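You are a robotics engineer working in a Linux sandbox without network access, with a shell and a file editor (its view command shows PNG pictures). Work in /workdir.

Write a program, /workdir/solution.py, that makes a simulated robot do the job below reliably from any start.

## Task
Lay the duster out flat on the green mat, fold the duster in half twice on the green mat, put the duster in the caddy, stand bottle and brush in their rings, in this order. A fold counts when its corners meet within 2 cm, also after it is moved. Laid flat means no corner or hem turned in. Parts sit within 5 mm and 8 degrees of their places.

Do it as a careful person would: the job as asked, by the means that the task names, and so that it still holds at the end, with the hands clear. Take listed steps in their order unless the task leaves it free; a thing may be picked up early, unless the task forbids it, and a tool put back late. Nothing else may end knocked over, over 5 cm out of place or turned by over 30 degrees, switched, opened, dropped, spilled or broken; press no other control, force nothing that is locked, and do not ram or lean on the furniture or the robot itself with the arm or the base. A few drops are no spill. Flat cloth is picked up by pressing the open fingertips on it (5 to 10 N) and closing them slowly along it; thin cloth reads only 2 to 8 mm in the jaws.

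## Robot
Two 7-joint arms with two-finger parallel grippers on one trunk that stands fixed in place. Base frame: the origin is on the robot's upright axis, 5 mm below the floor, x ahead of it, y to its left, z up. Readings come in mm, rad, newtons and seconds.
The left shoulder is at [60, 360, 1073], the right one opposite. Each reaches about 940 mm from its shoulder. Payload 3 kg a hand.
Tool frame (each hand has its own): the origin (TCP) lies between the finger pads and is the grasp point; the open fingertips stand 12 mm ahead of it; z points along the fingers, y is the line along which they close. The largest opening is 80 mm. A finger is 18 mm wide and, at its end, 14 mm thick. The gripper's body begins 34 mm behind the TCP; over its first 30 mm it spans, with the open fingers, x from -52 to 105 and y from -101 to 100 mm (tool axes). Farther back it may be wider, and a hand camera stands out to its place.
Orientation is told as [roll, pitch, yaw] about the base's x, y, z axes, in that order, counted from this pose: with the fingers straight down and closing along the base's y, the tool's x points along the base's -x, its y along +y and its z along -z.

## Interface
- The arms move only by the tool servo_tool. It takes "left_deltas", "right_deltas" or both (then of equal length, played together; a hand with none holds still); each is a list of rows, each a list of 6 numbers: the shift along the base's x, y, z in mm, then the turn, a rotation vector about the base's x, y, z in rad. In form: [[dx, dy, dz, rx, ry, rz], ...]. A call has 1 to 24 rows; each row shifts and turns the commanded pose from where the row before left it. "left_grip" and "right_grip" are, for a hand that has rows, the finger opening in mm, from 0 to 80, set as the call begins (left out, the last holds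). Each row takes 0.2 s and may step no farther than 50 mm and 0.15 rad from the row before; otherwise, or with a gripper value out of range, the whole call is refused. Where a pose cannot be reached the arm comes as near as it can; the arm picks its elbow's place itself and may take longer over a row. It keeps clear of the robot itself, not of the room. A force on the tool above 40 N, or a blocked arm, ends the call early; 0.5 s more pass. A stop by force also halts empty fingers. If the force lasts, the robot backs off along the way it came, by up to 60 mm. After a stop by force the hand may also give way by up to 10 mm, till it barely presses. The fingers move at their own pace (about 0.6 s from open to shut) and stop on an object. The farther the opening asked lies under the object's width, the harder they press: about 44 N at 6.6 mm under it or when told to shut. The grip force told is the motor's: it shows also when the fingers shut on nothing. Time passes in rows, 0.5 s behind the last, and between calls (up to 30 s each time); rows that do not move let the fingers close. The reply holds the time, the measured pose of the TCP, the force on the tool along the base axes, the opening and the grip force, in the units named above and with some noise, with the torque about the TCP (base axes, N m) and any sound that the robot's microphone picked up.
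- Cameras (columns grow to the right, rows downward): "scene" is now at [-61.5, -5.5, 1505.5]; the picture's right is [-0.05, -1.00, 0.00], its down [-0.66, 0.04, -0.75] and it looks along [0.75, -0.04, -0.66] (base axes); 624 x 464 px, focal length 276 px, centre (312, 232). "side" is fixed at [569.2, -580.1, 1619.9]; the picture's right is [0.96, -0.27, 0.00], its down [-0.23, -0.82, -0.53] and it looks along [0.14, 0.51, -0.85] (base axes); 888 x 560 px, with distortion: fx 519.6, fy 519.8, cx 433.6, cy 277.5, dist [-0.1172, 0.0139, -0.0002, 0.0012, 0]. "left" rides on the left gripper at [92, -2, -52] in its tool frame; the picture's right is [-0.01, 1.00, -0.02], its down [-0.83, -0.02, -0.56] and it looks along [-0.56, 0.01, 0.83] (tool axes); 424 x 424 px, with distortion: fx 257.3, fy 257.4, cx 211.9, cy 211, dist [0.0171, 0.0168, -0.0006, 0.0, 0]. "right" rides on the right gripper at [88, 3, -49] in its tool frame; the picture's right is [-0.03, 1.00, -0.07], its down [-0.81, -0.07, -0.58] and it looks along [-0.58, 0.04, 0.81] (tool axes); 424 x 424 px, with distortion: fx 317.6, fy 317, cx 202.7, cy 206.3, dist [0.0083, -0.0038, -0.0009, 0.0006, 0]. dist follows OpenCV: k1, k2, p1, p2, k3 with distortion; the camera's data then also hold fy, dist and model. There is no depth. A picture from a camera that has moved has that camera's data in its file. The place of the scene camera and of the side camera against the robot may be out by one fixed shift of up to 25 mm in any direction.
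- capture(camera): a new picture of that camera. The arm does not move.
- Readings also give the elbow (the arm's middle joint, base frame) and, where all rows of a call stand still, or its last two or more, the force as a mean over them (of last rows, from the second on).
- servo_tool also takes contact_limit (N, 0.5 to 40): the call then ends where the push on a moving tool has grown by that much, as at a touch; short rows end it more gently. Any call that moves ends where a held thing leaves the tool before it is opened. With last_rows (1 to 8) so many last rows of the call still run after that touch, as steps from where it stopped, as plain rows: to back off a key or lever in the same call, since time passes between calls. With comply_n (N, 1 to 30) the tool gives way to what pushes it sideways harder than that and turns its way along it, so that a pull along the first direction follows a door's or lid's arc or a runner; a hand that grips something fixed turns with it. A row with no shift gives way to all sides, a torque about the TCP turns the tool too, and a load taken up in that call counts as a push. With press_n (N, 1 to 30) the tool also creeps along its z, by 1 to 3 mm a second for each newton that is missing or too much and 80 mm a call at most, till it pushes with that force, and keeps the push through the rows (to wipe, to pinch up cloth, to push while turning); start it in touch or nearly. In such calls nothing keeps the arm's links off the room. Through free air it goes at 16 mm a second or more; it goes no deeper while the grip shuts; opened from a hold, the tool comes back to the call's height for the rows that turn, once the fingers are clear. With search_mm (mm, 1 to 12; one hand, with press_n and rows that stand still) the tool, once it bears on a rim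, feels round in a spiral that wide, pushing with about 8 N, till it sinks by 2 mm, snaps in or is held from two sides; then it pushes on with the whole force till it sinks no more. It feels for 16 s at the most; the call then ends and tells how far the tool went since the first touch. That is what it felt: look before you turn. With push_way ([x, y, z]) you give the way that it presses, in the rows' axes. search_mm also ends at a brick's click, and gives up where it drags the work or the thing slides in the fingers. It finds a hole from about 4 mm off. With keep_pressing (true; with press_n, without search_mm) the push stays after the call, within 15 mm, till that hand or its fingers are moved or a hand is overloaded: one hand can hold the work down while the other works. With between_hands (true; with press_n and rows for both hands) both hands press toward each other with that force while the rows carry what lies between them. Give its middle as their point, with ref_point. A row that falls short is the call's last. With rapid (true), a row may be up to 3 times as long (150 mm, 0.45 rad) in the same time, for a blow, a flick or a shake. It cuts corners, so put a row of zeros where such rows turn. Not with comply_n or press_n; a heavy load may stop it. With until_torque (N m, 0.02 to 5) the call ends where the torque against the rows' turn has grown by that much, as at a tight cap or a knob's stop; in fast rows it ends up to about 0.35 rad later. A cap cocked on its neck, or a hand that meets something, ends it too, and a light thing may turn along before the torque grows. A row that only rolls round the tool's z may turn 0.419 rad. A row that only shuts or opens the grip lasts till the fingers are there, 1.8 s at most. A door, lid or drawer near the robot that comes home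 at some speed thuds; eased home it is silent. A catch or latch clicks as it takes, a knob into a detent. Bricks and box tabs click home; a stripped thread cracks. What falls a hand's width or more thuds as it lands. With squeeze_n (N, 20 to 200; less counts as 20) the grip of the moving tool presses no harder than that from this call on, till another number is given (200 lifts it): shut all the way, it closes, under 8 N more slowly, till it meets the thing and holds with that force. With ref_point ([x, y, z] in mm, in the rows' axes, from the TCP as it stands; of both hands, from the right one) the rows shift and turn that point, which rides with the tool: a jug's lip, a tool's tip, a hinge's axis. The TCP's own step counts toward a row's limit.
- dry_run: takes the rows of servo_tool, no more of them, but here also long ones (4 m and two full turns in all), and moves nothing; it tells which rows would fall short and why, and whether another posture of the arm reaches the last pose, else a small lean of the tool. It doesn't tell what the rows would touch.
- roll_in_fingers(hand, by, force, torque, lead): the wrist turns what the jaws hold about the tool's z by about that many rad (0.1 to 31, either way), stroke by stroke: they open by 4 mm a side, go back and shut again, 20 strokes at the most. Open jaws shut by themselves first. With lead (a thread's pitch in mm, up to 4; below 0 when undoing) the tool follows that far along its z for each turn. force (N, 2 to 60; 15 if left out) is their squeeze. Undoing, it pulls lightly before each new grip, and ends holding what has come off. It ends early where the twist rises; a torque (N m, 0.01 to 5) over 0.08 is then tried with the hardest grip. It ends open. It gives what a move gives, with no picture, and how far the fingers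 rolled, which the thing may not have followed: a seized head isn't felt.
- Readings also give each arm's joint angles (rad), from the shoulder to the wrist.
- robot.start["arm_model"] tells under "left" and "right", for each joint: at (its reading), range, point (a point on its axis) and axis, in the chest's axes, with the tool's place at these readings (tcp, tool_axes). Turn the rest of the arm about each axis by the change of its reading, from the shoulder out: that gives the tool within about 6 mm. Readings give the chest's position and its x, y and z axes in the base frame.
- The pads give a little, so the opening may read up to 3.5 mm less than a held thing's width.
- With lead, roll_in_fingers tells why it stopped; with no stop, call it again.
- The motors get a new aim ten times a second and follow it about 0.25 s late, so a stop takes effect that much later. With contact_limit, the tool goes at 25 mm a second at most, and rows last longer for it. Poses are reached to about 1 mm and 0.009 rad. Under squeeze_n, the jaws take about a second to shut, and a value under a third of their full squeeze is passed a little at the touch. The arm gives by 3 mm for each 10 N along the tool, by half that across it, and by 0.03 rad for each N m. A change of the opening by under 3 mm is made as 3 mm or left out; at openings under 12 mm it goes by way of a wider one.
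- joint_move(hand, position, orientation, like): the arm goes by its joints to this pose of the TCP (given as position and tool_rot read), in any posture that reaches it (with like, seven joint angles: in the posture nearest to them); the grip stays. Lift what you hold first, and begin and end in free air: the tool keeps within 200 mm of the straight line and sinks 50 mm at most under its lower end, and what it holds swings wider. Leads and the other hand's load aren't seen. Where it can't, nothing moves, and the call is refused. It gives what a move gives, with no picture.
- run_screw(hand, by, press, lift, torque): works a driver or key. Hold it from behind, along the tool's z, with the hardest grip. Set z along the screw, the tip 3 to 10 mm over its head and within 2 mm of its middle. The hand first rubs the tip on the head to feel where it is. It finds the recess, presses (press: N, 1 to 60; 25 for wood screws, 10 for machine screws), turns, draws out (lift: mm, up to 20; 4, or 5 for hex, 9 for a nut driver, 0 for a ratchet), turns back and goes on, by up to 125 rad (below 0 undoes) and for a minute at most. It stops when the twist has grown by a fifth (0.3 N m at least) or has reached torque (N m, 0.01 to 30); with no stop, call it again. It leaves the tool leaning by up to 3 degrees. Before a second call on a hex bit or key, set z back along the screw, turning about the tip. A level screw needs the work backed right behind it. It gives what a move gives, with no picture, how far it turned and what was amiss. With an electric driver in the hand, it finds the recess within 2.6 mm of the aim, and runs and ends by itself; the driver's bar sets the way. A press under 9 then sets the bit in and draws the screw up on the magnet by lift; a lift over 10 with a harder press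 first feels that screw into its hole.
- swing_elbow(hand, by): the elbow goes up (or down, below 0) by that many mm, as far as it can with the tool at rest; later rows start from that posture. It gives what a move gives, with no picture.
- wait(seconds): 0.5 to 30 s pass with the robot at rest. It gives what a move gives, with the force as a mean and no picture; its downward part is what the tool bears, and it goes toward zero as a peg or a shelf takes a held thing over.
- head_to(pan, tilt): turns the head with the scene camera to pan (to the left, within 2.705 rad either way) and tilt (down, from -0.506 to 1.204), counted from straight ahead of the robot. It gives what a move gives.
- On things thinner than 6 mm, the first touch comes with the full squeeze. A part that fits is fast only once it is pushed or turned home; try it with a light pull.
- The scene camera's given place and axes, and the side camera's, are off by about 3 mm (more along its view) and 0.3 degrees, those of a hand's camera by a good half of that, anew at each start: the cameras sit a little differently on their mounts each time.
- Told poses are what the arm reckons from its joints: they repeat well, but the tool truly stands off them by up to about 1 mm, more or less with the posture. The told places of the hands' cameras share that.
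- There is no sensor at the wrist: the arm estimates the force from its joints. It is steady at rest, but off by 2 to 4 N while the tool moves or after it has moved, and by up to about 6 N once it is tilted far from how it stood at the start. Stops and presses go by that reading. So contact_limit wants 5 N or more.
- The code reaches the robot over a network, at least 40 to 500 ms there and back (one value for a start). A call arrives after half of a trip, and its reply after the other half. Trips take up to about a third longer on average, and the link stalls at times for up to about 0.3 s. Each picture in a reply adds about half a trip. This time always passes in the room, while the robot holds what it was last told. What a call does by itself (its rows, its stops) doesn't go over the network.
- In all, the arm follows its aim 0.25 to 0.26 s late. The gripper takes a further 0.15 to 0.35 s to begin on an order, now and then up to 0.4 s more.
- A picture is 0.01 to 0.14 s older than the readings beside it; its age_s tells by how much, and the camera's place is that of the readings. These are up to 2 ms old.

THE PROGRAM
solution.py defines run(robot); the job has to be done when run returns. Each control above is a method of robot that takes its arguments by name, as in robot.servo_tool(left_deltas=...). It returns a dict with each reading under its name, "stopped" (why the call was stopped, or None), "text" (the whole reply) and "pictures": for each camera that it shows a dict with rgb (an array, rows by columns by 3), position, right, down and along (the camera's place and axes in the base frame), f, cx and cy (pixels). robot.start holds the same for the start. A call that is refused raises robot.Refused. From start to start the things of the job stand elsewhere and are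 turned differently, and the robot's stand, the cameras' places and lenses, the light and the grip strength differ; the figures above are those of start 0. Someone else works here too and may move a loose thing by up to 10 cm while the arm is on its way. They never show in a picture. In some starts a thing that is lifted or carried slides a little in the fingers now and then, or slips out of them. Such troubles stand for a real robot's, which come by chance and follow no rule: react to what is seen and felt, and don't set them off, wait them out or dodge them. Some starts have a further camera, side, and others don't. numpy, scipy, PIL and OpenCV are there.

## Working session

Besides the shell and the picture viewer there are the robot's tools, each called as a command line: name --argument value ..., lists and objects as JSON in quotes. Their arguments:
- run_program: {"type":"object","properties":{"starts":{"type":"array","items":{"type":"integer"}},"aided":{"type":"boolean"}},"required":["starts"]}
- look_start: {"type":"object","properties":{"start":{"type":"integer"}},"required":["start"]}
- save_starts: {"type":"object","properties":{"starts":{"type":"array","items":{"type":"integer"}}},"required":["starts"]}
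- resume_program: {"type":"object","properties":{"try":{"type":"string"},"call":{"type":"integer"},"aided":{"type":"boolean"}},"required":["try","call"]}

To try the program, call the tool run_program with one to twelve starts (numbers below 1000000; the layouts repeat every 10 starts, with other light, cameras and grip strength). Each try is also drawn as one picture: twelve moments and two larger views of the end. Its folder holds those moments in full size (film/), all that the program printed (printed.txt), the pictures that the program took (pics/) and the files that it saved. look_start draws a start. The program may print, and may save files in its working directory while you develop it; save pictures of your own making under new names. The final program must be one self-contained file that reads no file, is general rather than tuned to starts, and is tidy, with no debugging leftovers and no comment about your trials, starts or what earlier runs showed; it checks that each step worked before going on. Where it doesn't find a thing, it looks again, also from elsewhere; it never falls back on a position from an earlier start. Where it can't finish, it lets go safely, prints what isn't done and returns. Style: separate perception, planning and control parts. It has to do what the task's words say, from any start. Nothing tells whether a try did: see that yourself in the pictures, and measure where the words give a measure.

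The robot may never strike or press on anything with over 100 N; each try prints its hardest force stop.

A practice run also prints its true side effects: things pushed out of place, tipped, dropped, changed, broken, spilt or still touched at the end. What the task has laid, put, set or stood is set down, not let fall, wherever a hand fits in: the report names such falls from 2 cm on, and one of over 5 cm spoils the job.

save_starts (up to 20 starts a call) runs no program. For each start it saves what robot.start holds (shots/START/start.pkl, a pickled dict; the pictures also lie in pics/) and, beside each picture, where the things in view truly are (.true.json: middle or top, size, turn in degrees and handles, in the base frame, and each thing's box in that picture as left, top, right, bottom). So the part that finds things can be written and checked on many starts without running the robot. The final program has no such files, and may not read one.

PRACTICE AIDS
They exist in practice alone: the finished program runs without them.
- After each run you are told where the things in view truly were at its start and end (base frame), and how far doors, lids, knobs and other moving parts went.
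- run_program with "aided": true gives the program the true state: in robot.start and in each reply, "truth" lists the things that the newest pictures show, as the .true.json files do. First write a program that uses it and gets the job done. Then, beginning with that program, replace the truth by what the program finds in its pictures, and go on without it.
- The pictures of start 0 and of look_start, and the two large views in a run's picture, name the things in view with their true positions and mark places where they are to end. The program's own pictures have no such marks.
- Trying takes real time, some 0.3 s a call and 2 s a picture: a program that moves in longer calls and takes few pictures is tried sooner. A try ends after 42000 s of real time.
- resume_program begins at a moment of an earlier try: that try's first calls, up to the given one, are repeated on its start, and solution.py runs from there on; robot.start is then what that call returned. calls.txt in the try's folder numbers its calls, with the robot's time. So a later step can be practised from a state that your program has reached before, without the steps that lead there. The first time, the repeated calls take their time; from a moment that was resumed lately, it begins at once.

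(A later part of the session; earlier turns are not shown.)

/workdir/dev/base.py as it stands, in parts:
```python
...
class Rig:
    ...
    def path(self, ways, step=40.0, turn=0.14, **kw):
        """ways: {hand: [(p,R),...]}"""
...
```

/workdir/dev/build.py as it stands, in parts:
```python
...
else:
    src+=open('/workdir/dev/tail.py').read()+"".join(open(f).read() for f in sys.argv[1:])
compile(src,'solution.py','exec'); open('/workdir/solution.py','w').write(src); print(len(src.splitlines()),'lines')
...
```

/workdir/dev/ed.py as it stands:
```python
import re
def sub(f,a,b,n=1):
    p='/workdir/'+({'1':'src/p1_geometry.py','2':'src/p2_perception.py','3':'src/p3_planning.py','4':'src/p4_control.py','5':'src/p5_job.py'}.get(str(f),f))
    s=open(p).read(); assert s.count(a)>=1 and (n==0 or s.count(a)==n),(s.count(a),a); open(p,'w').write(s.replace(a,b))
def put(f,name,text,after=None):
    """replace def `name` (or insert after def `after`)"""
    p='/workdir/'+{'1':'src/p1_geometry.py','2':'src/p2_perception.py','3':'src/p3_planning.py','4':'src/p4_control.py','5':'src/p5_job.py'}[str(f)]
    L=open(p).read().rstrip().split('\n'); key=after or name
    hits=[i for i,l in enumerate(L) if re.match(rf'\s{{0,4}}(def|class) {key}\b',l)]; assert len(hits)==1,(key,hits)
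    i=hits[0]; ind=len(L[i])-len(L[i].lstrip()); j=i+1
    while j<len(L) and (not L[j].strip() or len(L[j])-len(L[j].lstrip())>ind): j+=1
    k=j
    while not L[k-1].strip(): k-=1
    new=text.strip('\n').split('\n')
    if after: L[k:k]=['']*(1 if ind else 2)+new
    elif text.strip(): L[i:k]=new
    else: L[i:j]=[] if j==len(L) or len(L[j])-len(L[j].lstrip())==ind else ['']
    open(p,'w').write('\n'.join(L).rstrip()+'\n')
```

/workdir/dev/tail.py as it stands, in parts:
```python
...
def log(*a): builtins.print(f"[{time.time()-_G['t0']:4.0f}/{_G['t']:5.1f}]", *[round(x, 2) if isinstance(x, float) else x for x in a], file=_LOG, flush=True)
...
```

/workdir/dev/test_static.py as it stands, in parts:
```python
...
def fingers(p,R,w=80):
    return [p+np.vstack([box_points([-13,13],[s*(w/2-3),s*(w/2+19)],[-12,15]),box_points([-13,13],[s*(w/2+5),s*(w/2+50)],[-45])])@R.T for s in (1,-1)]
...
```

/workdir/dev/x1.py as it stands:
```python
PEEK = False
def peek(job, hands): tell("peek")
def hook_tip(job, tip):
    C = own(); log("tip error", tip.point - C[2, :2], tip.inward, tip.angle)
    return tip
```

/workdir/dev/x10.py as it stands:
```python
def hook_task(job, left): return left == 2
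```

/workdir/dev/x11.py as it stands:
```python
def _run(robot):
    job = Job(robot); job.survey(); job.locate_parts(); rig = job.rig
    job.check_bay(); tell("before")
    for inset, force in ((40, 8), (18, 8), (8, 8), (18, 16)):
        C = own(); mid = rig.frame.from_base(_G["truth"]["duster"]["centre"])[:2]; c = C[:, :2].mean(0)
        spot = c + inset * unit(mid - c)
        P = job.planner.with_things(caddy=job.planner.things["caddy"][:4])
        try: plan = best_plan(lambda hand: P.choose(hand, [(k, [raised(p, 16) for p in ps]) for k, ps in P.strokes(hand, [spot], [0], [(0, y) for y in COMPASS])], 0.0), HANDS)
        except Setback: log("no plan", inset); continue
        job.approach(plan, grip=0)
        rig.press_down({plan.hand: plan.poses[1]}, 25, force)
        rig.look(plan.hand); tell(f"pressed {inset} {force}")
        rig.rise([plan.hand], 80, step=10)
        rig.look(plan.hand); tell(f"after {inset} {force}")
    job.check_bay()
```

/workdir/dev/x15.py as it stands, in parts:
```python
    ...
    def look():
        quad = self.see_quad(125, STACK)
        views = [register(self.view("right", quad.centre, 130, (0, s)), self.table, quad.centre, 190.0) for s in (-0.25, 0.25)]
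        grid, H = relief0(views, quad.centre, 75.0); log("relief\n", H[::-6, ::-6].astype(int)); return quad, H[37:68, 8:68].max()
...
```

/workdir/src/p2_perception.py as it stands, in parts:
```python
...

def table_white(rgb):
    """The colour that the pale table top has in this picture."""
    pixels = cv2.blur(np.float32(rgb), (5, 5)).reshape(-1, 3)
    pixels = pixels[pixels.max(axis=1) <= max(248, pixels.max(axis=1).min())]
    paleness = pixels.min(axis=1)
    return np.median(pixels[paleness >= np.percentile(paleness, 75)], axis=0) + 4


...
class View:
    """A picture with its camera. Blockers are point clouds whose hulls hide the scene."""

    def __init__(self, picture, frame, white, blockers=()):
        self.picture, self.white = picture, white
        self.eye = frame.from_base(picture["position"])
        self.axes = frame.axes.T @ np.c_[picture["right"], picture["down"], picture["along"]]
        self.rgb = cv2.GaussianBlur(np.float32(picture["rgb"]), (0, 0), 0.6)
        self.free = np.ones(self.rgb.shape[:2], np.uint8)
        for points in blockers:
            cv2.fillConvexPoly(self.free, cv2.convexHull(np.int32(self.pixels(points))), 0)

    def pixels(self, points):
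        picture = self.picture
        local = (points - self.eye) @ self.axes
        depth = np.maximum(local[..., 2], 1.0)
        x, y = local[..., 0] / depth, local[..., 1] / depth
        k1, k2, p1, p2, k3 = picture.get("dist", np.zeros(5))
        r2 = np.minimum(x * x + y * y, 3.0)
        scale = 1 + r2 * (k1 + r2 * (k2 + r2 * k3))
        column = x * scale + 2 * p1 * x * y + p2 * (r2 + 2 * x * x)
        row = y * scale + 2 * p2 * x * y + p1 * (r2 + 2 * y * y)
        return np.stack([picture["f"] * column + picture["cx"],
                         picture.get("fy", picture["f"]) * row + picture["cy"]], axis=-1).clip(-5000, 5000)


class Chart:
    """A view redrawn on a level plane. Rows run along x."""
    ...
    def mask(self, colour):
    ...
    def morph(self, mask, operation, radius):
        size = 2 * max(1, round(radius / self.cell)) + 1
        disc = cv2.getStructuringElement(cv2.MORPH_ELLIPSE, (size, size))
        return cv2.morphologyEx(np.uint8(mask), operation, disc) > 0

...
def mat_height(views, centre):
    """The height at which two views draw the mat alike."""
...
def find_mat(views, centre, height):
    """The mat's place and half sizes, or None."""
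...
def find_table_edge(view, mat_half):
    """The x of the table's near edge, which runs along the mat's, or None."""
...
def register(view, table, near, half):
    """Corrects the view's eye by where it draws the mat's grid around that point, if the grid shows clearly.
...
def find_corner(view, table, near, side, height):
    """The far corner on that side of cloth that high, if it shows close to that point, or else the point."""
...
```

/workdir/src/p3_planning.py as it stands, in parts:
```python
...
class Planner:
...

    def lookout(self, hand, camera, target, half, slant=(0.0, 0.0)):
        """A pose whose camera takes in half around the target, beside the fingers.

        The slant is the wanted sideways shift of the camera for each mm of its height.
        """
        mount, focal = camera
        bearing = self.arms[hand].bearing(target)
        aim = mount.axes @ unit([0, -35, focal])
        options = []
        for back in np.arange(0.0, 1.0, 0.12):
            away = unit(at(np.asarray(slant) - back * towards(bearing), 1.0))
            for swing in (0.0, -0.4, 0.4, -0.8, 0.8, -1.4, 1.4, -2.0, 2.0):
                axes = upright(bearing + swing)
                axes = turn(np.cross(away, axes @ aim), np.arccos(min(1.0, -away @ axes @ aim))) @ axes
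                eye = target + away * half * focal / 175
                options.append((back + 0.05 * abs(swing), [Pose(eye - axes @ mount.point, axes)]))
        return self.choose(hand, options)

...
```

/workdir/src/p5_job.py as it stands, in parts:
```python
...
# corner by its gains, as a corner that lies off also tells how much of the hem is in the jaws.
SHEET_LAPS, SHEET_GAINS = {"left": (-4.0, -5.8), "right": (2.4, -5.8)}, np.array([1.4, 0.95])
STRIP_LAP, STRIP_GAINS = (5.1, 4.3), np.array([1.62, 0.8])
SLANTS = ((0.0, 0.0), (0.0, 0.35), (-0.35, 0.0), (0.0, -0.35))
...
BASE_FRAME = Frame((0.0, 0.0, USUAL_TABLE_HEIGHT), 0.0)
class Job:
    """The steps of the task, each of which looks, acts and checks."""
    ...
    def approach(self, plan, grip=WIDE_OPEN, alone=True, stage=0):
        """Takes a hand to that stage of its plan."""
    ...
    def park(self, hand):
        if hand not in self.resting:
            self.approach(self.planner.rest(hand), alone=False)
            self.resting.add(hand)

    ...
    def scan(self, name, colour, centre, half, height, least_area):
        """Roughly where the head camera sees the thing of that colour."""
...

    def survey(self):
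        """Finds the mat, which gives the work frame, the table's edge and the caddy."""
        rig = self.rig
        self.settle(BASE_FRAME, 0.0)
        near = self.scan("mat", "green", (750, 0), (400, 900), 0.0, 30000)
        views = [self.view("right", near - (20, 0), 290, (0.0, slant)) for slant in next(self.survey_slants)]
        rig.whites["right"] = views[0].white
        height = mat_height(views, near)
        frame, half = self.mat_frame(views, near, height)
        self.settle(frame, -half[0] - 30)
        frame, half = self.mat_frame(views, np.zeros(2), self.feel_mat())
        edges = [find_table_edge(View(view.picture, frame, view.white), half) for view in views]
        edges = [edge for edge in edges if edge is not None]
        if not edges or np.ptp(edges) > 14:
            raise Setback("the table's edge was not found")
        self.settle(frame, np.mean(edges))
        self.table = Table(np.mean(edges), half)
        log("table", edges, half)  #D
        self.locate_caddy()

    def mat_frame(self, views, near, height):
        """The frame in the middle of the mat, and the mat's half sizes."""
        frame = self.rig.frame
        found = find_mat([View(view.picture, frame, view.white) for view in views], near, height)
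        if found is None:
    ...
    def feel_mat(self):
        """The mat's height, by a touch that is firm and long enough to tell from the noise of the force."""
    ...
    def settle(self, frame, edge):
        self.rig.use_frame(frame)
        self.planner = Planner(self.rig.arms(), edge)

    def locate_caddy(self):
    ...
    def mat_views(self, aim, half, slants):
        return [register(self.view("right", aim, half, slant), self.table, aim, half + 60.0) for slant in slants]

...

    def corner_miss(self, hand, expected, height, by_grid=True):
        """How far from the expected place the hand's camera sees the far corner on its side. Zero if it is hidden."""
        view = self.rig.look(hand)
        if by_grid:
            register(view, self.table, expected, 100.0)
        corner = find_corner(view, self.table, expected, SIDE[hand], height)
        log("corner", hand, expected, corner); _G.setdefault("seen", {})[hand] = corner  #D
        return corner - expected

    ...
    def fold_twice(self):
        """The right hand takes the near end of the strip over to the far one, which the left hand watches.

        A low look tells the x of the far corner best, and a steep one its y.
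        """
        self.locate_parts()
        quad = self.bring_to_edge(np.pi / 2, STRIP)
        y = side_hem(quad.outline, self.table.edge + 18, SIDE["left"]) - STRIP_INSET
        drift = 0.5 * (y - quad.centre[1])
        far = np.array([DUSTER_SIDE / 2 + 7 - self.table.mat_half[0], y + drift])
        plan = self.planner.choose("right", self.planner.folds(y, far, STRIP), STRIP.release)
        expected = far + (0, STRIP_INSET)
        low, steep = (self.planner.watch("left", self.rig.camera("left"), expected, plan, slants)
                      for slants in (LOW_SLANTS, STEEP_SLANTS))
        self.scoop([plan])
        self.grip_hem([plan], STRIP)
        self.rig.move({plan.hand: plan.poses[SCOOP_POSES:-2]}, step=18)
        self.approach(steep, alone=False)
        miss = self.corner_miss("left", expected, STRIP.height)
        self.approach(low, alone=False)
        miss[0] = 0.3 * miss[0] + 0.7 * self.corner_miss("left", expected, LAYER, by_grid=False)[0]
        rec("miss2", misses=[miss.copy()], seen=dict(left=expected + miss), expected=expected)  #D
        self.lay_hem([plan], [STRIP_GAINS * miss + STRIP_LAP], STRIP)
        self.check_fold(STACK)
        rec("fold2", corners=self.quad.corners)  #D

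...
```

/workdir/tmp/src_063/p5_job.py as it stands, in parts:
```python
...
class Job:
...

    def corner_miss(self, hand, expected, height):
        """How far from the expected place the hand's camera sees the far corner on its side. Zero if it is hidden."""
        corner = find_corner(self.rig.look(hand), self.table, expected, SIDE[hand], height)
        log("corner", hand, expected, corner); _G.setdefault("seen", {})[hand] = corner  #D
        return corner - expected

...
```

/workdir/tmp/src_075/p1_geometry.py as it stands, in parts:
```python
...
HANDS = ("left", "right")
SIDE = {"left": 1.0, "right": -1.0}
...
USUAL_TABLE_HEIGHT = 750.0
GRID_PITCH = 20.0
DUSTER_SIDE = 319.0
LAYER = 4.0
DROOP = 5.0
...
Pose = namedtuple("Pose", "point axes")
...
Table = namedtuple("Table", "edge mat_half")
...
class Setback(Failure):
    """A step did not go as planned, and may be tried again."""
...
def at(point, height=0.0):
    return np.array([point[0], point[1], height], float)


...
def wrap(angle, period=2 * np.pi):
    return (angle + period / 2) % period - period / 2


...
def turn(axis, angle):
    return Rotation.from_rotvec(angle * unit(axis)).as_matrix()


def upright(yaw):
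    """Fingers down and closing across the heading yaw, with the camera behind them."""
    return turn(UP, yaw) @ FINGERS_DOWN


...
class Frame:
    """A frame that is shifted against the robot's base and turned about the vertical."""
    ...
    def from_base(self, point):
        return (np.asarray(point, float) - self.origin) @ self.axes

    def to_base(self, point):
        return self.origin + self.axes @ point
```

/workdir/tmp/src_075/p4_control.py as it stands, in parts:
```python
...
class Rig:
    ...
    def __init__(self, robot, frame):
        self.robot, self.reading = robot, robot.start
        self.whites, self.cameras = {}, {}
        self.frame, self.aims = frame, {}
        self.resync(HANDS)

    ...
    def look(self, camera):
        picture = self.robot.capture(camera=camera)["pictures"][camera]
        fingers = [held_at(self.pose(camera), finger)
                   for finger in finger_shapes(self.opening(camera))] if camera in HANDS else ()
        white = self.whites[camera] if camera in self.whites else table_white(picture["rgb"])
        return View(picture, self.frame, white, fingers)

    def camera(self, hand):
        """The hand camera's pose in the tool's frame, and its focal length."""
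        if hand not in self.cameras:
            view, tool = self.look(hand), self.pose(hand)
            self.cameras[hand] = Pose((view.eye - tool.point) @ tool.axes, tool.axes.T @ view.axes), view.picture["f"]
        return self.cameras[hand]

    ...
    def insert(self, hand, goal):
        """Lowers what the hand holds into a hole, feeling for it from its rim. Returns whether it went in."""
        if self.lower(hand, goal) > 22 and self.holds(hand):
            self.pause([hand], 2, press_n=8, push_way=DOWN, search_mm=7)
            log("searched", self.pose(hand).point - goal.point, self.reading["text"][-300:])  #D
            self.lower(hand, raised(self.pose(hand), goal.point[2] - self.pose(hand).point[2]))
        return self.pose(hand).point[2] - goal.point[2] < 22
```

```bash
cd /workdir && cp -r src tmp/src_093 && cat > tmp/e.py <<'EOF'
import sys; sys.path.insert(0,'/workdir/dev')
from ed import *
sub(1,"GRID_PITCH = 20.0\n","GRID_PITCH = 20.0\nGRID_CROSSING = np.array([0.0, 10.0])\n")
sub(1,'''    def to_base(self, point):
        return self.origin + self.axes @ point''','''    def to_base(self, point):
        return self.origin + self.axes @ point

    def moved(self, shift, angle):
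        return Frame(self.to_base(shift), self.yaw + angle)''')
sub(2,'''    """A picture with its camera. Blockers are point clouds whose hulls hide the scene."""

    def __init__(self, picture, frame, white, blockers=()):
        self.picture, self.white = picture, white
        self.eye = frame.from_base(picture["position"])
        self.axes = frame.axes.T @ np.c_[picture["right"], picture["down"], picture["along"]]
''','''    """A picture with its camera. Blockers are point clouds whose hulls hide the scene."""

    def __init__(self, picture, frame, white, trim=NO_TRIM, blockers=()):
        self.picture, self.white = picture, white
        self.eye, self.axes = camera_pose(picture, frame, trim)
''')
sub(2,'''def table_white(rgb):''','''# A trim is the shift and the turn, in a camera's own axes, by which it sits off its told place.
NO_TRIM = np.zeros(6)
USUAL_TRIM = np.array([1.7, 1.7, 3.0, 0.003, 0.003, 0.003])
USUAL_MAT_MISS = np.array([5.0, 5.0, 0.7, 0.01])


def table_white(rgb):''')
put(2,None,'''
def camera_pose(picture, frame, trim):
    axes = frame.axes.T @ np.c_[picture["right"], picture["down"], picture["along"]]
    return Pose(frame.from_base(picture["position"]) + axes @ trim[:3],
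                axes @ Rotation.from_rotvec(trim[3:]).as_matrix())
''',after='colours')
put(2,'register','''
def grid_marks(view):
    """Points of the bare mat, placed by its grid, and the rays to them in the camera's axes."""
    chart = Chart(view, (0, 0), np.array([160.0, 200.0]), 0.0)
    bare = chart.morph(chart.morph(chart.mask("green"), cv2.MORPH_CLOSE, 3), cv2.MORPH_ERODE, 6)
    lines = chart.light - cv2.GaussianBlur(chart.light, (0, 0), 3)
    waves = lines[..., None] * np.exp(2j * np.pi * (chart.grid - GRID_CROSSING) / GRID_PITCH)
    bare, power, waves, spots = (layer.reshape(8, 40, 10, 40, -1).mean(axis=(1, 3))
                                 for layer in (bare, lines ** 2, waves, chart.grid))
    clear = ((bare == 1) & (np.abs(waves) ** 2 > 0.01 * power)).all(axis=2)
    rays = (np.pad(spots[clear], ((0, 0), (0, 1))) - view.eye) @ view.axes
    return spots[clear] - np.angle(waves[clear]) * GRID_PITCH / (2 * np.pi), rays


def calibrate(views, frame):
    """The mat's frame and the hand cameras' trims with which the (hand, view) pairs all draw the grid in its place."""
    marks = [(hand, view.picture, *grid_marks(view)) for hand, view in views]

    def unpack(guess):
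        *shift, angle = guess[:4] * USUAL_MAT_MISS
        return frame.moved(shift, angle), dict(zip(HANDS, guess[4:].reshape(2, 6) * USUAL_TRIM))

    def misfit(guess):
        (mat, trims), misses = unpack(guess), [guess]
        for hand, picture, points, rays in marks:
            eye, axes = camera_pose(picture, mat, trims[hand])
            drawn = eye[:2] - eye[2] * (rays @ axes[:2].T) / (rays @ axes[2:].T)
            misses.append(wrap(drawn - points, GRID_PITCH).ravel() * 3 / np.sqrt(len(points) + 8))
        return np.concatenate(misses)

    fit = least_squares(misfit, np.zeros(16), loss="soft_l1", f_scale=2.0)
    log("calibrated", [len(m[2]) for m in marks], fit.x, fit.cost, 0.5 * fit.x @ fit.x)  #D
    return unpack(fit.x if fit.cost < 25 + 4 * len(views) else np.zeros(16))
''')
sub(4,"        self.whites, self.cameras = {}, {}\n","        self.whites, self.trims, self.cameras = {}, {}, {}\n")
sub(4,"return View(picture, self.frame, white, fingers)","return View(picture, self.frame, white, self.trims.get(camera, NO_TRIM), fingers)")
sub(3,'''    def lookout(self, hand, camera, target, half, slant=(0.0, 0.0)):
        """A pose whose camera takes in half around the target, beside the fingers.

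        The slant is the wanted sideways shift of the camera for each mm of its height.
''','''    def lookout(self, hand, camera, target, half, slant, roll=0.0):
        """A pose whose camera takes in half around the target, beside the fingers.

        The slant is the wanted sideways shift of the camera for each mm of its height, the roll its wanted turn.
''')
sub(3,"axes = upright(bearing + swing)","axes = upright(bearing + roll + swing)")
put(5,'view','''
    def view(self, hand, target, half, slant=(0.0, 0.0), height=0.0, roll=0.0):
        self.approach(self.planner.lookout(hand, self.rig.camera(hand), at(target, height), half, slant, roll))
        return self.rig.look(hand)
''')
put(5,'survey','''
    def survey(self):
        """Finds the mat, which gives the work frame and the cameras' trims, the table's edge and the caddy."""
        rig = self.rig
        self.settle(BASE_FRAME, 0.0)
        near = self.scan("mat", "green", (750, 0), (400, 900), 0.0, 30000)
        views = [self.view("right", near - (20, 0), 290, (0.0, slant)) for slant in next(self.survey_slants)]
        rig.whites["right"] = views[0].white
        self.settle_on_mat(views, near, mat_height(views, near))
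        half = self.settle_on_mat(views, np.zeros(2), self.feel_mat())
        frame, rig.trims = calibrate([("right", self.redrawn(view, rig.frame)) for view in views] + self.grid_views(),
                                     rig.frame)
        edges = [find_table_edge(self.redrawn(view, frame), half) for view in views]
        edges = [edge for edge in edges if edge is not None]
        if not edges or np.ptp(edges) > 14:
            raise Setback("the table's edge was not found")
        self.settle(frame, np.mean(edges))
        self.table = Table(np.mean(edges), half)
        log("table", edges, half, "TRUE", "green mat_top" in _G["truth"] and frame.from_base(_G["truth"]["green mat_top"]["top"]))  #D
        self.locate_caddy()

    def redrawn(self, view, frame):
        return View(view.picture, frame, view.white, self.rig.trims.get("right", NO_TRIM))
''')
put(5,'mat_frame','''
    def settle_on_mat(self, views, near, height):
        """Moves the work frame to the middle of the mat, and returns the mat's half sizes."""
        found = find_mat([self.redrawn(view, self.rig.frame) for view in views], near, height)
        if found is None:
            raise Setback("the mat was not found")
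        mat, half = found
        self.settle(self.rig.frame.moved(at(mat.centre, height), mat.yaw), -half[0] - 30)
        return half

    def grid_views(self):
        """(hand, view) pairs of the mat, with each hand rolled to and fro."""
        views = []
        for hand, (roll, half) in product(HANDS[::-1], ((0.0, 270), (1.5, 200), (-1.5, 200))):
            with suppress(Setback):
                views.append((hand, self.view(hand, (-40, 30), half, roll=roll)))
                self.rig.whites.setdefault(hand, views[-1][1].white)
        return views
''')
sub(5,'''        return [register(self.view("right", aim, half, slant), self.table, aim, half + 60.0) for slant in slants]''','''        return [self.view("right", aim, half, slant) for slant in slants]''')
sub(5,'''    def corner_miss(self, hand, expected, height, by_grid=True):''','''    def corner_miss(self, hand, expected, height):''')
sub(5,'''        view = self.rig.look(hand)
        if by_grid:
            register(view, self.table, expected, 100.0)
        corner = find_corner(view, self.table,''','''        corner = find_corner(self.rig.look(hand), self.table,''')
sub(5,", by_grid=False)",")")
EOF
python tmp/e.py && cat > dev/x18.py <<'EOF'
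def _run(robot):
    job = Job(robot); job.survey()
    for h in HANDS:
        for slant in ((0, 0.0), (0, SIDE[h] * 0.8), (0, SIDE[h] * 1.6)):
            with suppress(Setback):
                v = job.view(h, (-20, 20), 200, slant); p, r = grid_marks(v); d = v.eye[:2] - v.eye[2] * (r @ v.axes[:2].T) / (r @ v.axes[2:].T) - p
                log("check", h, slant, len(p), np.median(d, 0), d.std(0))
    for h in HANDS: job.park(h)
EOF
sed -i 's/    job = Job(robot); job.survey()/    job = Job(robot); job.survey(); job.locate_parts()/' dev/x18.py; python dev/build.py dev/x18.py; grep -n "View(" src/*.py
```

```text
2098 lines
src/p4_control.py:46:        return View(picture, self.frame, white, self.trims.get(camera, NO_TRIM), fingers)
src/p5_job.py:116:        return View(view.picture, frame, view.white, self.rig.trims.get("right", NO_TRIM))
```

run_program --starts '[260,251,252,253,264,265,266,257,258,259]' --aided true

```text
start 260: the program ran to its end; ended at 112 s after 53 calls; force stops 0; side effects: none; picture: runs/094_start260/film.png
truly, at the start (base frame, mm): duster middle [757.0, -393.0, 763.0], its own corners [[747.0, -414.0, 747.0], [868.0, -434.0, 748.0], [732.0, -291.0, 749.0], [609.0, -460.0, 749.0]], 36% lying open; green mat top [772.0, -140.0, 745.0], turned -85.0 degrees; caddy top [666.0, 158.0, 749.0], turned -84.0 degrees; caddy middle [706.0, 162.0, 765.0], turned -84.0 degrees; shelf cleaner bottle middle [794.0, 369.0, 816.0], turned -98.0 degrees; round shelf brush middle [667.0, 312.0, 793.0], turned -75.0 degrees
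truly, at the end (base frame, mm): duster middle [757.0, -393.0, 763.0], its own corners [[747.0, -414.0, 747.0], [868.0, -434.0, 748.0], [732.0, -291.0, 749.0], [609.0, -460.0, 749.0]], 36% lying open; green mat top [772.0, -140.0, 745.0], turned -85.0 degrees; caddy top [666.0, 158.0, 749.0], turned -84.0 degrees; caddy middle [706.0, 162.0, 765.0], turned -84.0 degrees; shelf cleaner bottle middle [794.0, 369.0, 816.0], turned -98.0 degrees; round shelf brush middle [667.0, 312.0, 793.0], turned -75.0 degrees

start 251: the program ran to its end; ended at 113 s after 55 calls; force stops 0; side effects: none; picture: runs/094_start251/film.png
truly, at the start (base frame, mm): duster middle [824.0, -272.0, 763.0], its own corners [[815.0, -294.0, 745.0], [937.0, -311.0, 745.0], [765.0, -173.0, 747.0], [689.0, -323.0, 748.0]], 32% lying open; green mat top [754.0, 8.0, 742.0], turned -80.0 degrees; caddy top [721.0, 304.0, 746.0], turned -60.0 degrees; caddy middle [756.0, 324.0, 762.0], turned -60.0 degrees; shelf cleaner bottle middle [732.0, 487.0, 813.0], turned -61.0 degrees; round shelf brush middle [619.0, 444.0, 790.0], turned -88.0 degrees
truly, at the end (base frame, mm): duster middle [824.0, -272.0, 763.0], its own corners [[815.0, -294.0, 745.0], [937.0, -311.0, 745.0], [765.0, -173.0, 747.0], [689.0, -323.0, 748.0]], 32% lying open; green mat top [754.0, 8.0, 742.0], turned -80.0 degrees; caddy top [721.0, 304.0, 746.0], turned -60.0 degrees; caddy middle [756.0, 324.0, 762.0], turned -60.0 degrees; shelf cleaner bottle middle [732.0, 487.0, 813.0], turned -61.0 degrees; round shelf brush middle [619.0, 444.0, 790.0], turned -88.0 degrees

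start 252: the program ran to its end; ended at 115 s after 53 calls; force stops 0; side effects: none; picture: runs/094_start252/film.png
truly, at the start (base frame, mm): duster middle [795.0, -375.0, 764.0], its own corners [[777.0, -392.0, 747.0], [872.0, -480.0, 748.0], [825.0, -268.0, 749.0], [646.0, -339.0, 750.0]], 34% lying open; green mat top [766.0, -156.0, 745.0], turned -94.0 degrees; caddy top [714.0, 166.0, 749.0], turned -95.0 degrees; caddy middle [754.0, 163.0, 765.0], turned -95.0 degrees; shelf cleaner bottle middle [860.0, 313.0, 816.0], turned -81.0 degrees; round shelf brush middle [728.0, 339.0, 793.0], turned -88.0 degrees
truly, at the end (base frame, mm): duster middle [795.0, -375.0, 764.0], its own corners [[777.0, -392.0, 747.0], [872.0, -480.0, 748.0], [825.0, -268.0, 749.0], [646.0, -339.0, 750.0]], 34% lying open; green mat top [766.0, -156.0, 745.0], turned -94.0 degrees; caddy top [714.0, 166.0, 749.0], turned -95.0 degrees; caddy middle [754.0, 163.0, 765.0], turned -95.0 degrees; shelf cleaner bottle middle [860.0, 313.0, 816.0], turned -81.0 degrees; round shelf brush middle [728.0, 339.0, 793.0], turned -88.0 degrees; shelf light switch middle [598.0, -751.0, 1148.0], turned to 7.0 degrees (shut -7.0, open 7.0); ceiling light switch middle [625.0, -753.0, 1148.0], turned to 7.0 degrees (shut -7.0, open 7.0)
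truly, parts that move: shelf light switch turns from -7 (shut) to 7 (open) degrees: 7 at the start, 7 to 7 on the way, 7 at the end; ceiling light switch turns from -7 (shut) to 7 (open) degrees: 7 at the start, 7 to 7 on the way, 7 at the end

start 253: the program ran to its end; ended at 106 s after 59 calls; force stops 0; side effects: none; picture: runs/094_start253/film.png
truly, at the start (base frame, mm): duster middle [597.0, -685.0, 766.0], its own corners [[579.0, -695.0, 751.0], [664.0, -781.0, 749.0], [639.0, -544.0, 752.0], [443.0, -654.0, 751.0]], 34% lying open; green mat top [666.0, -400.0, 747.0], turned -98.0 degrees; caddy top [678.0, -126.0, 751.0], turned -76.0 degrees; caddy middle [716.0, -116.0, 767.0], turned -76.0 degrees; shelf cleaner bottle middle [786.0, 93.0, 818.0], turned -71.0 degrees; round shelf brush middle [681.0, 102.0, 795.0], turned -79.0 degrees
truly, at the end (base frame, mm): duster middle [597.0, -685.0, 766.0], its own corners [[579.0, -695.0, 751.0], [664.0, -781.0, 749.0], [639.0, -544.0, 752.0], [443.0, -654.0, 751.0]], 34% lying open; green mat top [666.0, -400.0, 747.0], turned -98.0 degrees; caddy top [678.0, -126.0, 751.0], turned -76.0 degrees; caddy middle [716.0, -116.0, 767.0], turned -76.0 degrees; shelf cleaner bottle middle [786.0, 93.0, 818.0], turned -71.0 degrees; round shelf brush middle [681.0, 102.0, 795.0], turned -79.0 degrees
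truly, parts that move: ceiling light switch turns from -7 (shut) to 7 (open) degrees: 7 at the start, 7 to 7 on the way, 7 at the end; shelf light switch turns from -7 (shut) to 7 (open) degrees: 7 at the start, 7 to 7 on the way, 7 at the end

start 264: the program ran to its end; ended at 101 s after 51 calls; force stops 0; side effects: none; picture: runs/094_start264/film.png
truly, at the start (base frame, mm): duster middle [687.0, -403.0, 756.0], its own corners [[671.0, -418.0, 742.0], [751.0, -511.0, 742.0], [724.0, -240.0, 744.0], [542.0, -360.0, 743.0]], 42% lying open; green mat top [748.0, -194.0, 739.0], turned -96.0 degrees; caddy top [718.0, 86.0, 743.0], turned -72.0 degrees; caddy middle [756.0, 99.0, 759.0], turned -72.0 degrees; shelf cleaner bottle middle [854.0, 301.0, 810.0], turned -112.0 degrees; round shelf brush middle [746.0, 310.0, 787.0], turned -135.0 degrees
truly, at the end (base frame, mm): duster middle [687.0, -403.0, 756.0], its own corners [[671.0, -418.0, 742.0], [751.0, -511.0, 742.0], [724.0, -240.0, 744.0], [542.0, -360.0, 743.0]], 42% lying open; green mat top [748.0, -194.0, 739.0], turned -96.0 degrees; caddy top [718.0, 86.0, 743.0], turned -72.0 degrees; caddy middle [756.0, 99.0, 759.0], turned -72.0 degrees; shelf cleaner bottle middle [854.0, 301.0, 810.0], turned -112.0 degrees; round shelf brush middle [746.0, 310.0, 787.0], turned -135.0 degrees; shelf light switch middle [558.0, -782.0, 1142.0], turned to 7.0 degrees (shut -7.0, open 7.0); ceiling light switch middle [584.0, -785.0, 1142.0], turned to 7.0 degrees (shut -7.0, open 7.0)
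truly, parts that move: shelf light switch turns from -7 (shut) to 7 (open) degrees: 7 at the start, 7 to 7 on the way, 7 at the end; ceiling light switch turns from -7 (shut) to 7 (open) degrees: 7 at the start, 7 to 7 on the way, 7 at the end

start 265: the program ran to its end; ended at 112 s after 50 calls; force stops 0; side effects: none; picture: runs/094_start265/film.png
truly, at the start (base frame, mm): duster middle [831.0, -393.0, 756.0], its own corners [[811.0, -406.0, 739.0], [896.0, -488.0, 739.0], [844.0, -273.0, 741.0], [685.0, -360.0, 741.0]], 33% lying open; green mat top [770.0, -208.0, 736.0], turned -89.0 degrees; caddy top [757.0, 81.0, 740.0], turned -79.0 degrees; caddy middle [796.0, 88.0, 756.0], turned -79.0 degrees; shelf cleaner bottle middle [813.0, 277.0, 807.0], turned -110.0 degrees; round shelf brush middle [689.0, 265.0, 784.0], turned -75.0 degrees
truly, at the end (base frame, mm): duster middle [831.0, -393.0, 756.0], its own corners [[811.0, -406.0, 739.0], [896.0, -488.0, 739.0], [844.0, -273.0, 741.0], [685.0, -360.0, 741.0]], 33% lying open; green mat top [770.0, -208.0, 736.0], turned -89.0 degrees; caddy top [757.0, 81.0, 740.0], turned -79.0 degrees; caddy middle [796.0, 88.0, 756.0], turned -79.0 degrees; shelf cleaner bottle middle [813.0, 277.0, 807.0], turned -110.0 degrees; round shelf brush middle [689.0, 265.0, 784.0], turned -75.0 degrees

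start 266: the program ran to its end; ended at 95 s after 51 calls; force stops 0; side effects: none; picture: runs/094_start266/film.png
truly, at the start (base frame, mm): duster middle [766.0, -407.0, 751.0], its own corners [[746.0, -419.0, 734.0], [843.0, -494.0, 734.0], [769.0, -278.0, 735.0], [605.0, -402.0, 736.0]], 34% lying open; green mat top [775.0, -153.0, 731.0], turned -90.0 degrees; caddy top [710.0, 172.0, 735.0], turned -90.0 degrees; caddy middle [750.0, 172.0, 751.0], turned -90.0 degrees; shelf cleaner bottle middle [845.0, 347.0, 802.0], turned -115.0 degrees; round shelf brush middle [703.0, 339.0, 779.0], turned -67.0 degrees
truly, at the end (base frame, mm): duster middle [766.0, -407.0, 751.0], its own corners [[746.0, -419.0, 734.0], [843.0, -494.0, 734.0], [769.0, -278.0, 735.0], [605.0, -402.0, 736.0]], 34% lying open; green mat top [775.0, -153.0, 731.0], turned -90.0 degrees; caddy top [710.0, 172.0, 735.0], turned -90.0 degrees; caddy middle [750.0, 172.0, 751.0], turned -90.0 degrees; shelf cleaner bottle middle [845.0, 347.0, 802.0], turned -115.0 degrees; round shelf brush middle [703.0, 339.0, 779.0], turned -67.0 degrees

start 257: the program ran to its end; ended at 115 s after 53 calls; force stops 0; side effects: none; picture: runs/094_start257/film.png
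truly, at the start (base frame, mm): duster middle [817.0, -388.0, 759.0], its own corners [[807.0, -412.0, 742.0], [927.0, -447.0, 742.0], [790.0, -278.0, 744.0], [664.0, -430.0, 744.0]], 35% lying open; green mat top [762.0, -110.0, 740.0], turned -84.0 degrees; caddy top [655.0, 175.0, 743.0], turned -81.0 degrees; caddy middle [694.0, 181.0, 759.0], turned -81.0 degrees; shelf cleaner bottle middle [783.0, 353.0, 810.0], turned -99.0 degrees; round shelf brush middle [634.0, 378.0, 787.0], turned -112.0 degrees
truly, at the end (base frame, mm): duster middle [817.0, -388.0, 759.0], its own corners [[807.0, -412.0, 742.0], [927.0, -447.0, 742.0], [790.0, -278.0, 744.0], [664.0, -430.0, 744.0]], 35% lying open; green mat top [762.0, -110.0, 740.0], turned -84.0 degrees; caddy top [655.0, 175.0, 743.0], turned -81.0 degrees; caddy middle [694.0, 181.0, 759.0], turned -81.0 degrees; shelf cleaner bottle middle [783.0, 353.0, 810.0], turned -99.0 degrees; round shelf brush middle [634.0, 378.0, 787.0], turned -112.0 degrees; shelf light switch middle [700.0, -725.0, 1142.0], turned to 7.0 degrees (shut -7.0, open 7.0)
truly, parts that move: shelf light switch turns from -7 (shut) to 7 (open) degrees: 7 at the start, 7 to 7 on the way, 7 at the end

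start 258: the program ran to its end; ended at 124 s after 52 calls; force stops 0; side effects: none; picture: runs/094_start258/film.png
truly, at the start (base frame, mm): duster middle [813.0, -329.0, 762.0], its own corners [[803.0, -354.0, 745.0], [920.0, -368.0, 745.0], [783.0, -219.0, 746.0], [662.0, -387.0, 747.0]], 35% lying open; green mat top [752.0, -72.0, 742.0], turned -85.0 degrees; caddy top [723.0, 235.0, 746.0], turned -83.0 degrees; caddy middle [763.0, 240.0, 762.0], turned -83.0 degrees; shelf cleaner bottle middle [771.0, 434.0, 813.0], turned -61.0 degrees; round shelf brush middle [642.0, 387.0, 790.0], turned -78.0 degrees
truly, at the end (base frame, mm): duster middle [813.0, -329.0, 762.0], its own corners [[803.0, -354.0, 745.0], [920.0, -368.0, 745.0], [783.0, -219.0, 746.0], [662.0, -387.0, 747.0]], 35% lying open; green mat top [752.0, -72.0, 742.0], turned -85.0 degrees; caddy top [723.0, 235.0, 746.0], turned -83.0 degrees; caddy middle [763.0, 240.0, 762.0], turned -83.0 degrees; shelf cleaner bottle middle [771.0, 434.0, 813.0], turned -61.0 degrees; round shelf brush middle [642.0, 387.0, 790.0], turned -78.0 degrees; shelf light switch middle [682.0, -686.0, 1145.0], turned to 7.0 degrees (shut -7.0, open 7.0); ceiling light switch middle [709.0, -684.0, 1145.0], turned to 7.0 degrees (shut -7.0, open 7.0)
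truly, parts that move: shelf light switch turns from -7 (shut) to 7 (open) degrees: 7 at the start, 7 to 7 on the way, 7 at the end; ceiling light switch turns from -7 (shut) to 7 (open) degrees: 7 at the start, 7 to 7 on the way, 7 at the end

start 259: the program ran to its end; ended at 90 s after 50 calls; force stops 0; side effects: none; picture: runs/094_start259/film.png
truly, at the start (base frame, mm): duster middle [689.0, -484.0, 767.0], its own corners [[679.0, -503.0, 752.0], [801.0, -534.0, 752.0], [644.0, -389.0, 752.0], [541.0, -527.0, 754.0]], 34% lying open; green mat top [719.0, -251.0, 749.0], turned -100.0 degrees; caddy top [740.0, 66.0, 753.0], turned -107.0 degrees; caddy middle [778.0, 54.0, 769.0], turned -107.0 degrees; shelf cleaner bottle middle [866.0, 223.0, 820.0], turned -104.0 degrees; round shelf brush middle [769.0, 231.0, 797.0], turned -86.0 degrees
truly, at the end (base frame, mm): duster middle [689.0, -484.0, 767.0], its own corners [[679.0, -503.0, 752.0], [801.0, -534.0, 752.0], [644.0, -389.0, 752.0], [541.0, -527.0, 754.0]], 34% lying open; green mat top [719.0, -251.0, 749.0], turned -100.0 degrees; caddy top [740.0, 66.0, 753.0], turned -107.0 degrees; caddy middle [778.0, 54.0, 769.0], turned -107.0 degrees; shelf cleaner bottle middle [866.0, 223.0, 820.0], turned -104.0 degrees; round shelf brush middle [769.0, 231.0, 797.0], turned -86.0 degrees; shelf light switch middle [492.0, -826.0, 1152.0], turned to 7.0 degrees (shut -7.0, open 7.0)
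truly, parts that move: shelf light switch turns from -7 (shut) to 7 (open) degrees: 7 at the start, 7 to 7 on the way, 7 at the end; ceiling light switch turns from -7 (shut) to 7 (open) degrees: 7 at the start, 7 to 7 on the way, 7 at the end
```

```bash
cd /workdir && for d in runs/094_*; do echo $d; grep -E "calibrated|table|check|SETBACK|Error|posture|STOP" $d/log.txt | cut -c13-220 | tr -s ' ' | sed 's/^ check [a-z]* ([^)]*)//' | tr '\n' ';' | sed 's/; table/\n table/; s/\]; \([0-9]\)/]|\1/g'; echo; done
```

```text
runs/094_start251
 calibrated [73, 73, 73, 63, 68, 73, 61, 63] [-0.6 -0. -0.2 0. 0.7 1.3 0.2 -0.4 0.3 0.4 0.8 0.5 0.7 0.2 1. -0.2] 6.96 2.79
 table [-210.30633903168192, -209.72816308485378] [180.5 211. ] TRUE [-0.2 0.2 -0.4]|64 [-0.2 0.1] [0.2 0.2]|63 [-0.2 0.9] [0.2 0.4]|61 [-0.3 0.7] [0.2 0.9]|66 [ 0.2 -0. ] [0.2 0.3]|56 [ 0.2 -0.1] [0.3 0.4]|58 [0.2 1. ] [0.4 0.6];
runs/094_start252
 calibrated [62, 60, 63, 62, 56, 63, 56, 56] [-0.6 -0. 0. 0.2 0.1 -0. 0.1 -0. 0.8 0.1 0.6 0.6 -0.8 -0.3 1.2 -0.1] 7.72 1.92
 table [-209.79913450821297, -209.82212695994528] [178. 208.5] TRUE [ 0.4 -0.3 -0.1]|58 [0.3 0.1] [0.2 0.1]|56 [ 0.2 -0.6] [0.2 0.2]|54 [ 0.5 -0.1] [0.2 0.2]|55 [-0.1 0.2] [0.1 0.1]|55 [-0.4 0.2] [0.2 0.3]|54 [-0.3 -0.5] [0.3 0.6];
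runs/094_start253
 posture left [ 0.7 0.8 0.5 1.1 -0.9 1.1 -1.3] [ 1.2 0.8 -0.2 1. -0.4 1. -1.6] [17.3 44.9 10.5] True; calibrated [63, 65, 63, 53, 58, 51, 49] [ 0.9 -0.9 0.3 0.1 -0.6 -0. 0.3 -0. -0.5 0.3 0.9 1.5 -0.9 -1.9 0.8 -0.4] 8.09 5.33
 table [-209.38421651712926, -209.18712172891162] [179. 209.5] TRUE [-0.8 -0.1 -0.3]; posture left [ 0.6 1. 0.6 1. -1.1 1.1 -1.3] [ 1.3 1. -0.4 1. -0.2 0.7 -1.5] [35.3 64.6 13.6] True; 55 [-0.3 0.3] [0.2 0.2]; posture left [ 0.1 1.2 0.9 1.3 -0.6 0.5 -1.1] [ 0.8 0.9 -0. 1.3 0.8 0.6 -1.9] [-0.1 -0.6 0.3] False; 55 [-0.9 1.1] [0.4 0.5]|64 [-0.1 0. ] [0.3 0.2]|57 [ 0.2 -1. ] [0.3 0.2]|53 [ 0.1 -1.2] [0.3 0.2];
runs/094_start257
 calibrated [69, 68, 68, 59, 65, 69, 54, 55] [-0. 0.3 -0.6 0. 0.3 1.8 -0.9 -0.3 0.4 -0.6 -0.5 1. -0.7 -0.2 -0.2 0.3] 12.06 3.39
 table [-209.77906991711916, -209.3421787137887] [179. 208.] TRUE [-0.1 -0.8 0.2]|59 [-0.5 -0.3] [0.2 0.2]|65 [-0.8 0.3] [0.2 0.2]|59 [-1.1 -0.4] [0.2 0.4]|68 [-0.2 0.1] [0.2 0.2]|55 [-0.4 -0.9] [0.2 0.4]|59 [-0.7 -0.7] [0.3 0.5];
runs/094_start258
 calibrated [72, 72, 68, 57, 55, 71, 63, 57] [-0.6 0.4 0.1 -0.3 0.1 0.1 0.3 -0.3 -0.1 -0.5 0.6 1.6 -0.5 -0.5 0.5 0.3] 13.01 2.4
 table [-209.87857584791305, -209.88761872320845] [179.1 208.6] TRUE [-1.4 0.1 -0.8]|59 [-0.3 -0. ] [0.2 0.3]|61 [-0.2 -0.8] [0.2 0.4]|62 [-0.4 -1.7] [0.4 0.7]|56 [-0.3 0.3] [0.2 0.3]|58 [-0.5 0.5] [0.2 0.3]|59 [-0.5 0. ] [0.2 0.5];
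runs/094_start259
 calibrated [66, 66, 67, 59, 62, 67, 47, 54] [ 0. -0.4 0.4 -0.2 0.3 0.7 0.1 0.1 1. -0.1 -0.8 1.1 0.1 -0.1 0.4 0.9] 8.29 2.39
 table [-209.56972689905606, -209.60403198928861] [179. 210.] TRUE [ 0.1 -0.5 -0.7]|59 [-0.4 -0.7] [0.2 0.2]|58 [-0.4 1.6] [0.3 0.5]|61 [0.1 2.4] [0.5 1.1]|63 [-0.4 -0.6] [0.2 0.1]|54 [ 0.1 -0.6] [0.2 0.3]|52 [0.2 0.8] [0.5 1.1];
runs/094_start260
 calibrated [71, 71, 71, 62, 63, 70, 61, 63] [-0.1 0.2 0.6 -0.1 1.3 0.9 -0.4 -0.8 -0.9 0.3 -0.1 1. -0.3 0.2 0.3 0.7] 42.12 3.13
 table [-211.06639263339633, -210.45533746222256] [179. 209.] TRUE [ 0.2 -1.5 -0.9]|65 [ 0. -1.] [0.3 0.4]|61 [ 0.9 -0.9] [0.4 0.3]|61 [ 1.1 -0.4] [0.4 0.1]|63 [-0.5 0.1] [0.2 0.4]|62 [0.1 0.4] [0.4 0.5]|64 [0.7 1.4] [0.6 0.7];
runs/094_start264
 calibrated [52, 50, 51, 47, 50, 51, 40, 39] [-0. 0.1 -0.7 0.2 -0.1 0.2 -0.4 -1.2 -0.2 0.6 -0. 1.5 0.4 0.2 1. -0.3] 13.98 3.15
 table [-209.89335305072262, -209.2726217019938] [182. 210.5] TRUE [-0.3 0.5 0.4]|45 [-0.2 0.1] [0.2 0.2]|45 [ 0.4 -1. ] [0.4 1. ]|42 [ 0.2 -3. ] [0.7 1.5]|52 [ 0.4 -0.1] [0.2 0.2]|42 [0.1 0.6] [0.2 0.2]|40 [0.5 1.2] [0.3 0.4];
runs/094_start265
 calibrated [52, 50, 51, 50, 49, 48, 45, 42] [ 0.6 -0.1 -0.2 0. 1. 0.6 -1.1 0.1 0.3 0.2 0.6 0.3 0.6 -0.9 1.1 -0. ] 6.96 3.05
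 table [-209.56571088209793, -209.7527044489465] [180. 210.] TRUE [ 0.5 -0.6 -0.5]|47 [-0.2 -0.2] [0.1 0.2]|44 [-0.1 -0.9] [0.2 0.2]|42 [ 0.5 -2. ] [0.4 0.7]|49 [ 0.1 -0.2] [0.2 0.3]|46 [-0.1 0.8] [0.2 0.2]|45 [-0.1 0.6] [0.2 0.3];
runs/094_start266
 calibrated [69, 67, 68, 65, 67, 68, 57, 57] [-0.4 0.1 -0.6 -0. 0.2 -0.8 -0.5 0.2 0.4 0.5 0.7 -0.1 -0.7 -0.5 0.6 -0.3] 8.99 1.79
 table [-209.89931259882738, -209.8480008158444] [178.5 208.5] TRUE [ 0.5 0.6 -0.1]|61 [0.3 0. ] [0.3 0.3]|59 [0.7 1.8] [0.3 0.3]|56 [0.7 2.6] [0.3 0.5]|66 [0.1 0.2] [0.2 0.2]|60 [ 0.1 -0.2] [0.2 0.2]|61 [ 0.4 -0.2] [0.3 0.2];
```

```bash
cd /workdir && cat > tmp/e.py <<'EOF'
import sys; sys.path.insert(0,'/workdir/dev')
from ed import *
put(5,'grid_views','''
    def grid_views(self):
        """(hand, view) pairs of the mat, with each hand rolled to and fro and slanted to its side."""
        views = []
        for hand, (half, slant, roll) in product(HANDS[::-1], ((270, 0.0, -1.5), (200, 0.0, 1.5), (270, 1.0, 0.0))):
            with suppress(Setback):
                views.append((hand, self.view(hand, (-40, 30), half, (0.0, SIDE[hand] * slant), roll=roll)))
                self.rig.whites.setdefault(hand, views[-1][1].white)
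        return views
''')
sub(2,"fit.cost < 25 + 4 * len(views)","fit.cost < 15 * len(views)")
sub(5,'''SHEET_LAPS, SHEET_GAINS = {"left": (-4.0, -5.8), "right": (2.4, -5.8)}, np.array([1.4, 0.95])
STRIP_LAP, STRIP_GAINS = (5.1, 4.3), np.array([1.62, 0.8])''','''SHEET_LAPS, SHEET_GAINS = {"left": (-2.2, -5.8), "right": (2.6, -5.8)}, np.array([1.4, 0.95])
STRIP_LAP, STRIP_GAINS = (3.7, 3.5), np.array([1.62, 0.8])''')
EOF
python tmp/e.py && python dev/build.py dev/x1.py dev/x10.py; cat dev/dec15.py dev/dec16.py | cut -c1-260
```

```text
2096 lines
import sys; sys.path.insert(0,'/workdir/dev')
from rs import *
G={}; exec(open('/workdir/tmp/final_075.py').read(),G); globals().update({k:v for k,v in G.items() if k[0]!='_'})
out=[]
for run in sys.argv[1:]:
  for s,r in recs([run]):
    if 'fold2' not in r or 'expected' not in r['miss2']: continue
    W=pickle.load(open(f'/workdir/runs/{run}_start{s}/views.pkl','rb')); T=Table(*W['table']); W=W['views']
    def V(i):
        v=W[i]; x=View(v['picture'],Frame(*v['frame']),v['white']); x.free=v['free']; return x
    M=r['miss2']; k=M['view']; e=M['expected']
    if W[k-2]['camera']!='left': continue
    st=V(k-2); register(st,T,e,100.); a=find_corner(st,T,e,1.,8.)-e
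    lo=V(k-1); b=find_corner(lo,T,e,1.,4.)-e; b2=find_corner(lo,T,e,1.,14.)-e
    aim=np.array([T.edge+128,e[1]-75]); tv=register(V(r['edge2']['view']-1),T,aim,275.); o=find_duster([tv],T,aim,275.,8.); q=Quad(o,np.pi/2)
    y=r['scoop2']['pose']['right'][0][1]; fl=q.corners[np.argmax(q.corners@(1,1))]
    top=[fl[0]-e[0],fl[1]-e[1],o[np.abs(o[:,1]-y)<14,0].max()-e[0],near_hem(o,y)-T.edge,near_hem(o,y+40)-T.edge]
    p=r['release2']['pose']['right'][0]; F=r['fold2']['C']; gapv=(F[[2,3]].mean(0)-F[[0,1]].mean(0))[:2]
    out.append(dict(run=run,s=s,steep=a,low=b,low2=b2,top=top,ideal=p[:2]-gapv-e,dip=J(r['release2'],'right'),far=M['C'][[0,1]]-at(e),eyes=(st.eye-at(e),lo.eye-at(e)),span=e[0]-T.edge,gap=gapv,ey=e[1]-y))
pickle.dump(out,open('/workdir/tmp/d15.pkl','wb'))
for o in out: print(o['run'],o['s'],o['dip'][2:10],'steep',I(o['steep']),'low',I(o['low']),I(o['low2'][0]),'top',I(o['top']),'far',I(o['far']),'ideal',I(o['ideal']),'span',I(o['span']))
import pickle,numpy as np,itertools
np.set_printoptions(precision=2,suppress=True,linewidth=200)
D=pickle.load(open('/workdir/tmp/d15.pkl','rb'))
F={'sx':[o['steep'][0] for o in D],'sy':[o['steep'][1] for o in D],'lx':[o['low'][0] for o in D],'ly':[o['low'][1] for o in D],'l2':[o['low2'][0] for o in D],**{k:[o['top'][i] for o in D] for i,k in enumerate(('tx','ty','tm','nh','nh2'))},'dip':[float(o['dip']
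F={k:np.array(v) for k,v in F.items()}
grp=np.array([[o['run']<'069',o['run']=='069',o['run']>'069'] for o in D],float)
def fit(keys,y):
    X=np.c_[np.array([F[k] for k in keys]).T,grp]; b=np.linalg.lstsq(X,y,rcond=None)[0]; h=np.diag(X@np.linalg.pinv(X)); r=(y-X@b)/(1-h); return r.std(),np.abs(r).max(),keys,b
for ax,cur in ((0,('lx',)),(1,('sy',))):
    y=np.array([o['ideal'][ax] for o in D]); print('axis',ax,'%.2f %.1f %s %s'%fit(cur,y))
    for n in (1,2,3,4):
        for t in sorted((fit(k,y) for k in itertools.combinations(F,n)),key=lambda t:t[0])[:3]: print('   %.2f %.1f %s %s'%t)
print()
for ax,keys in ((0,('sx','lx','dip')),(1,('sy',))):
    y=np.array([o['ideal'][ax] for o in D]); X=np.c_[np.array([F[k] for k in keys]).T,grp]; b=np.linalg.lstsq(X,y,rcond=None)[0]; r=y-X@b
    for g in grp.T: print(ax,r[g>0].std().round(1),{o['s']:int(round(x)) for o,x,k in zip(D,r,g) if k and abs(x)>5})
```

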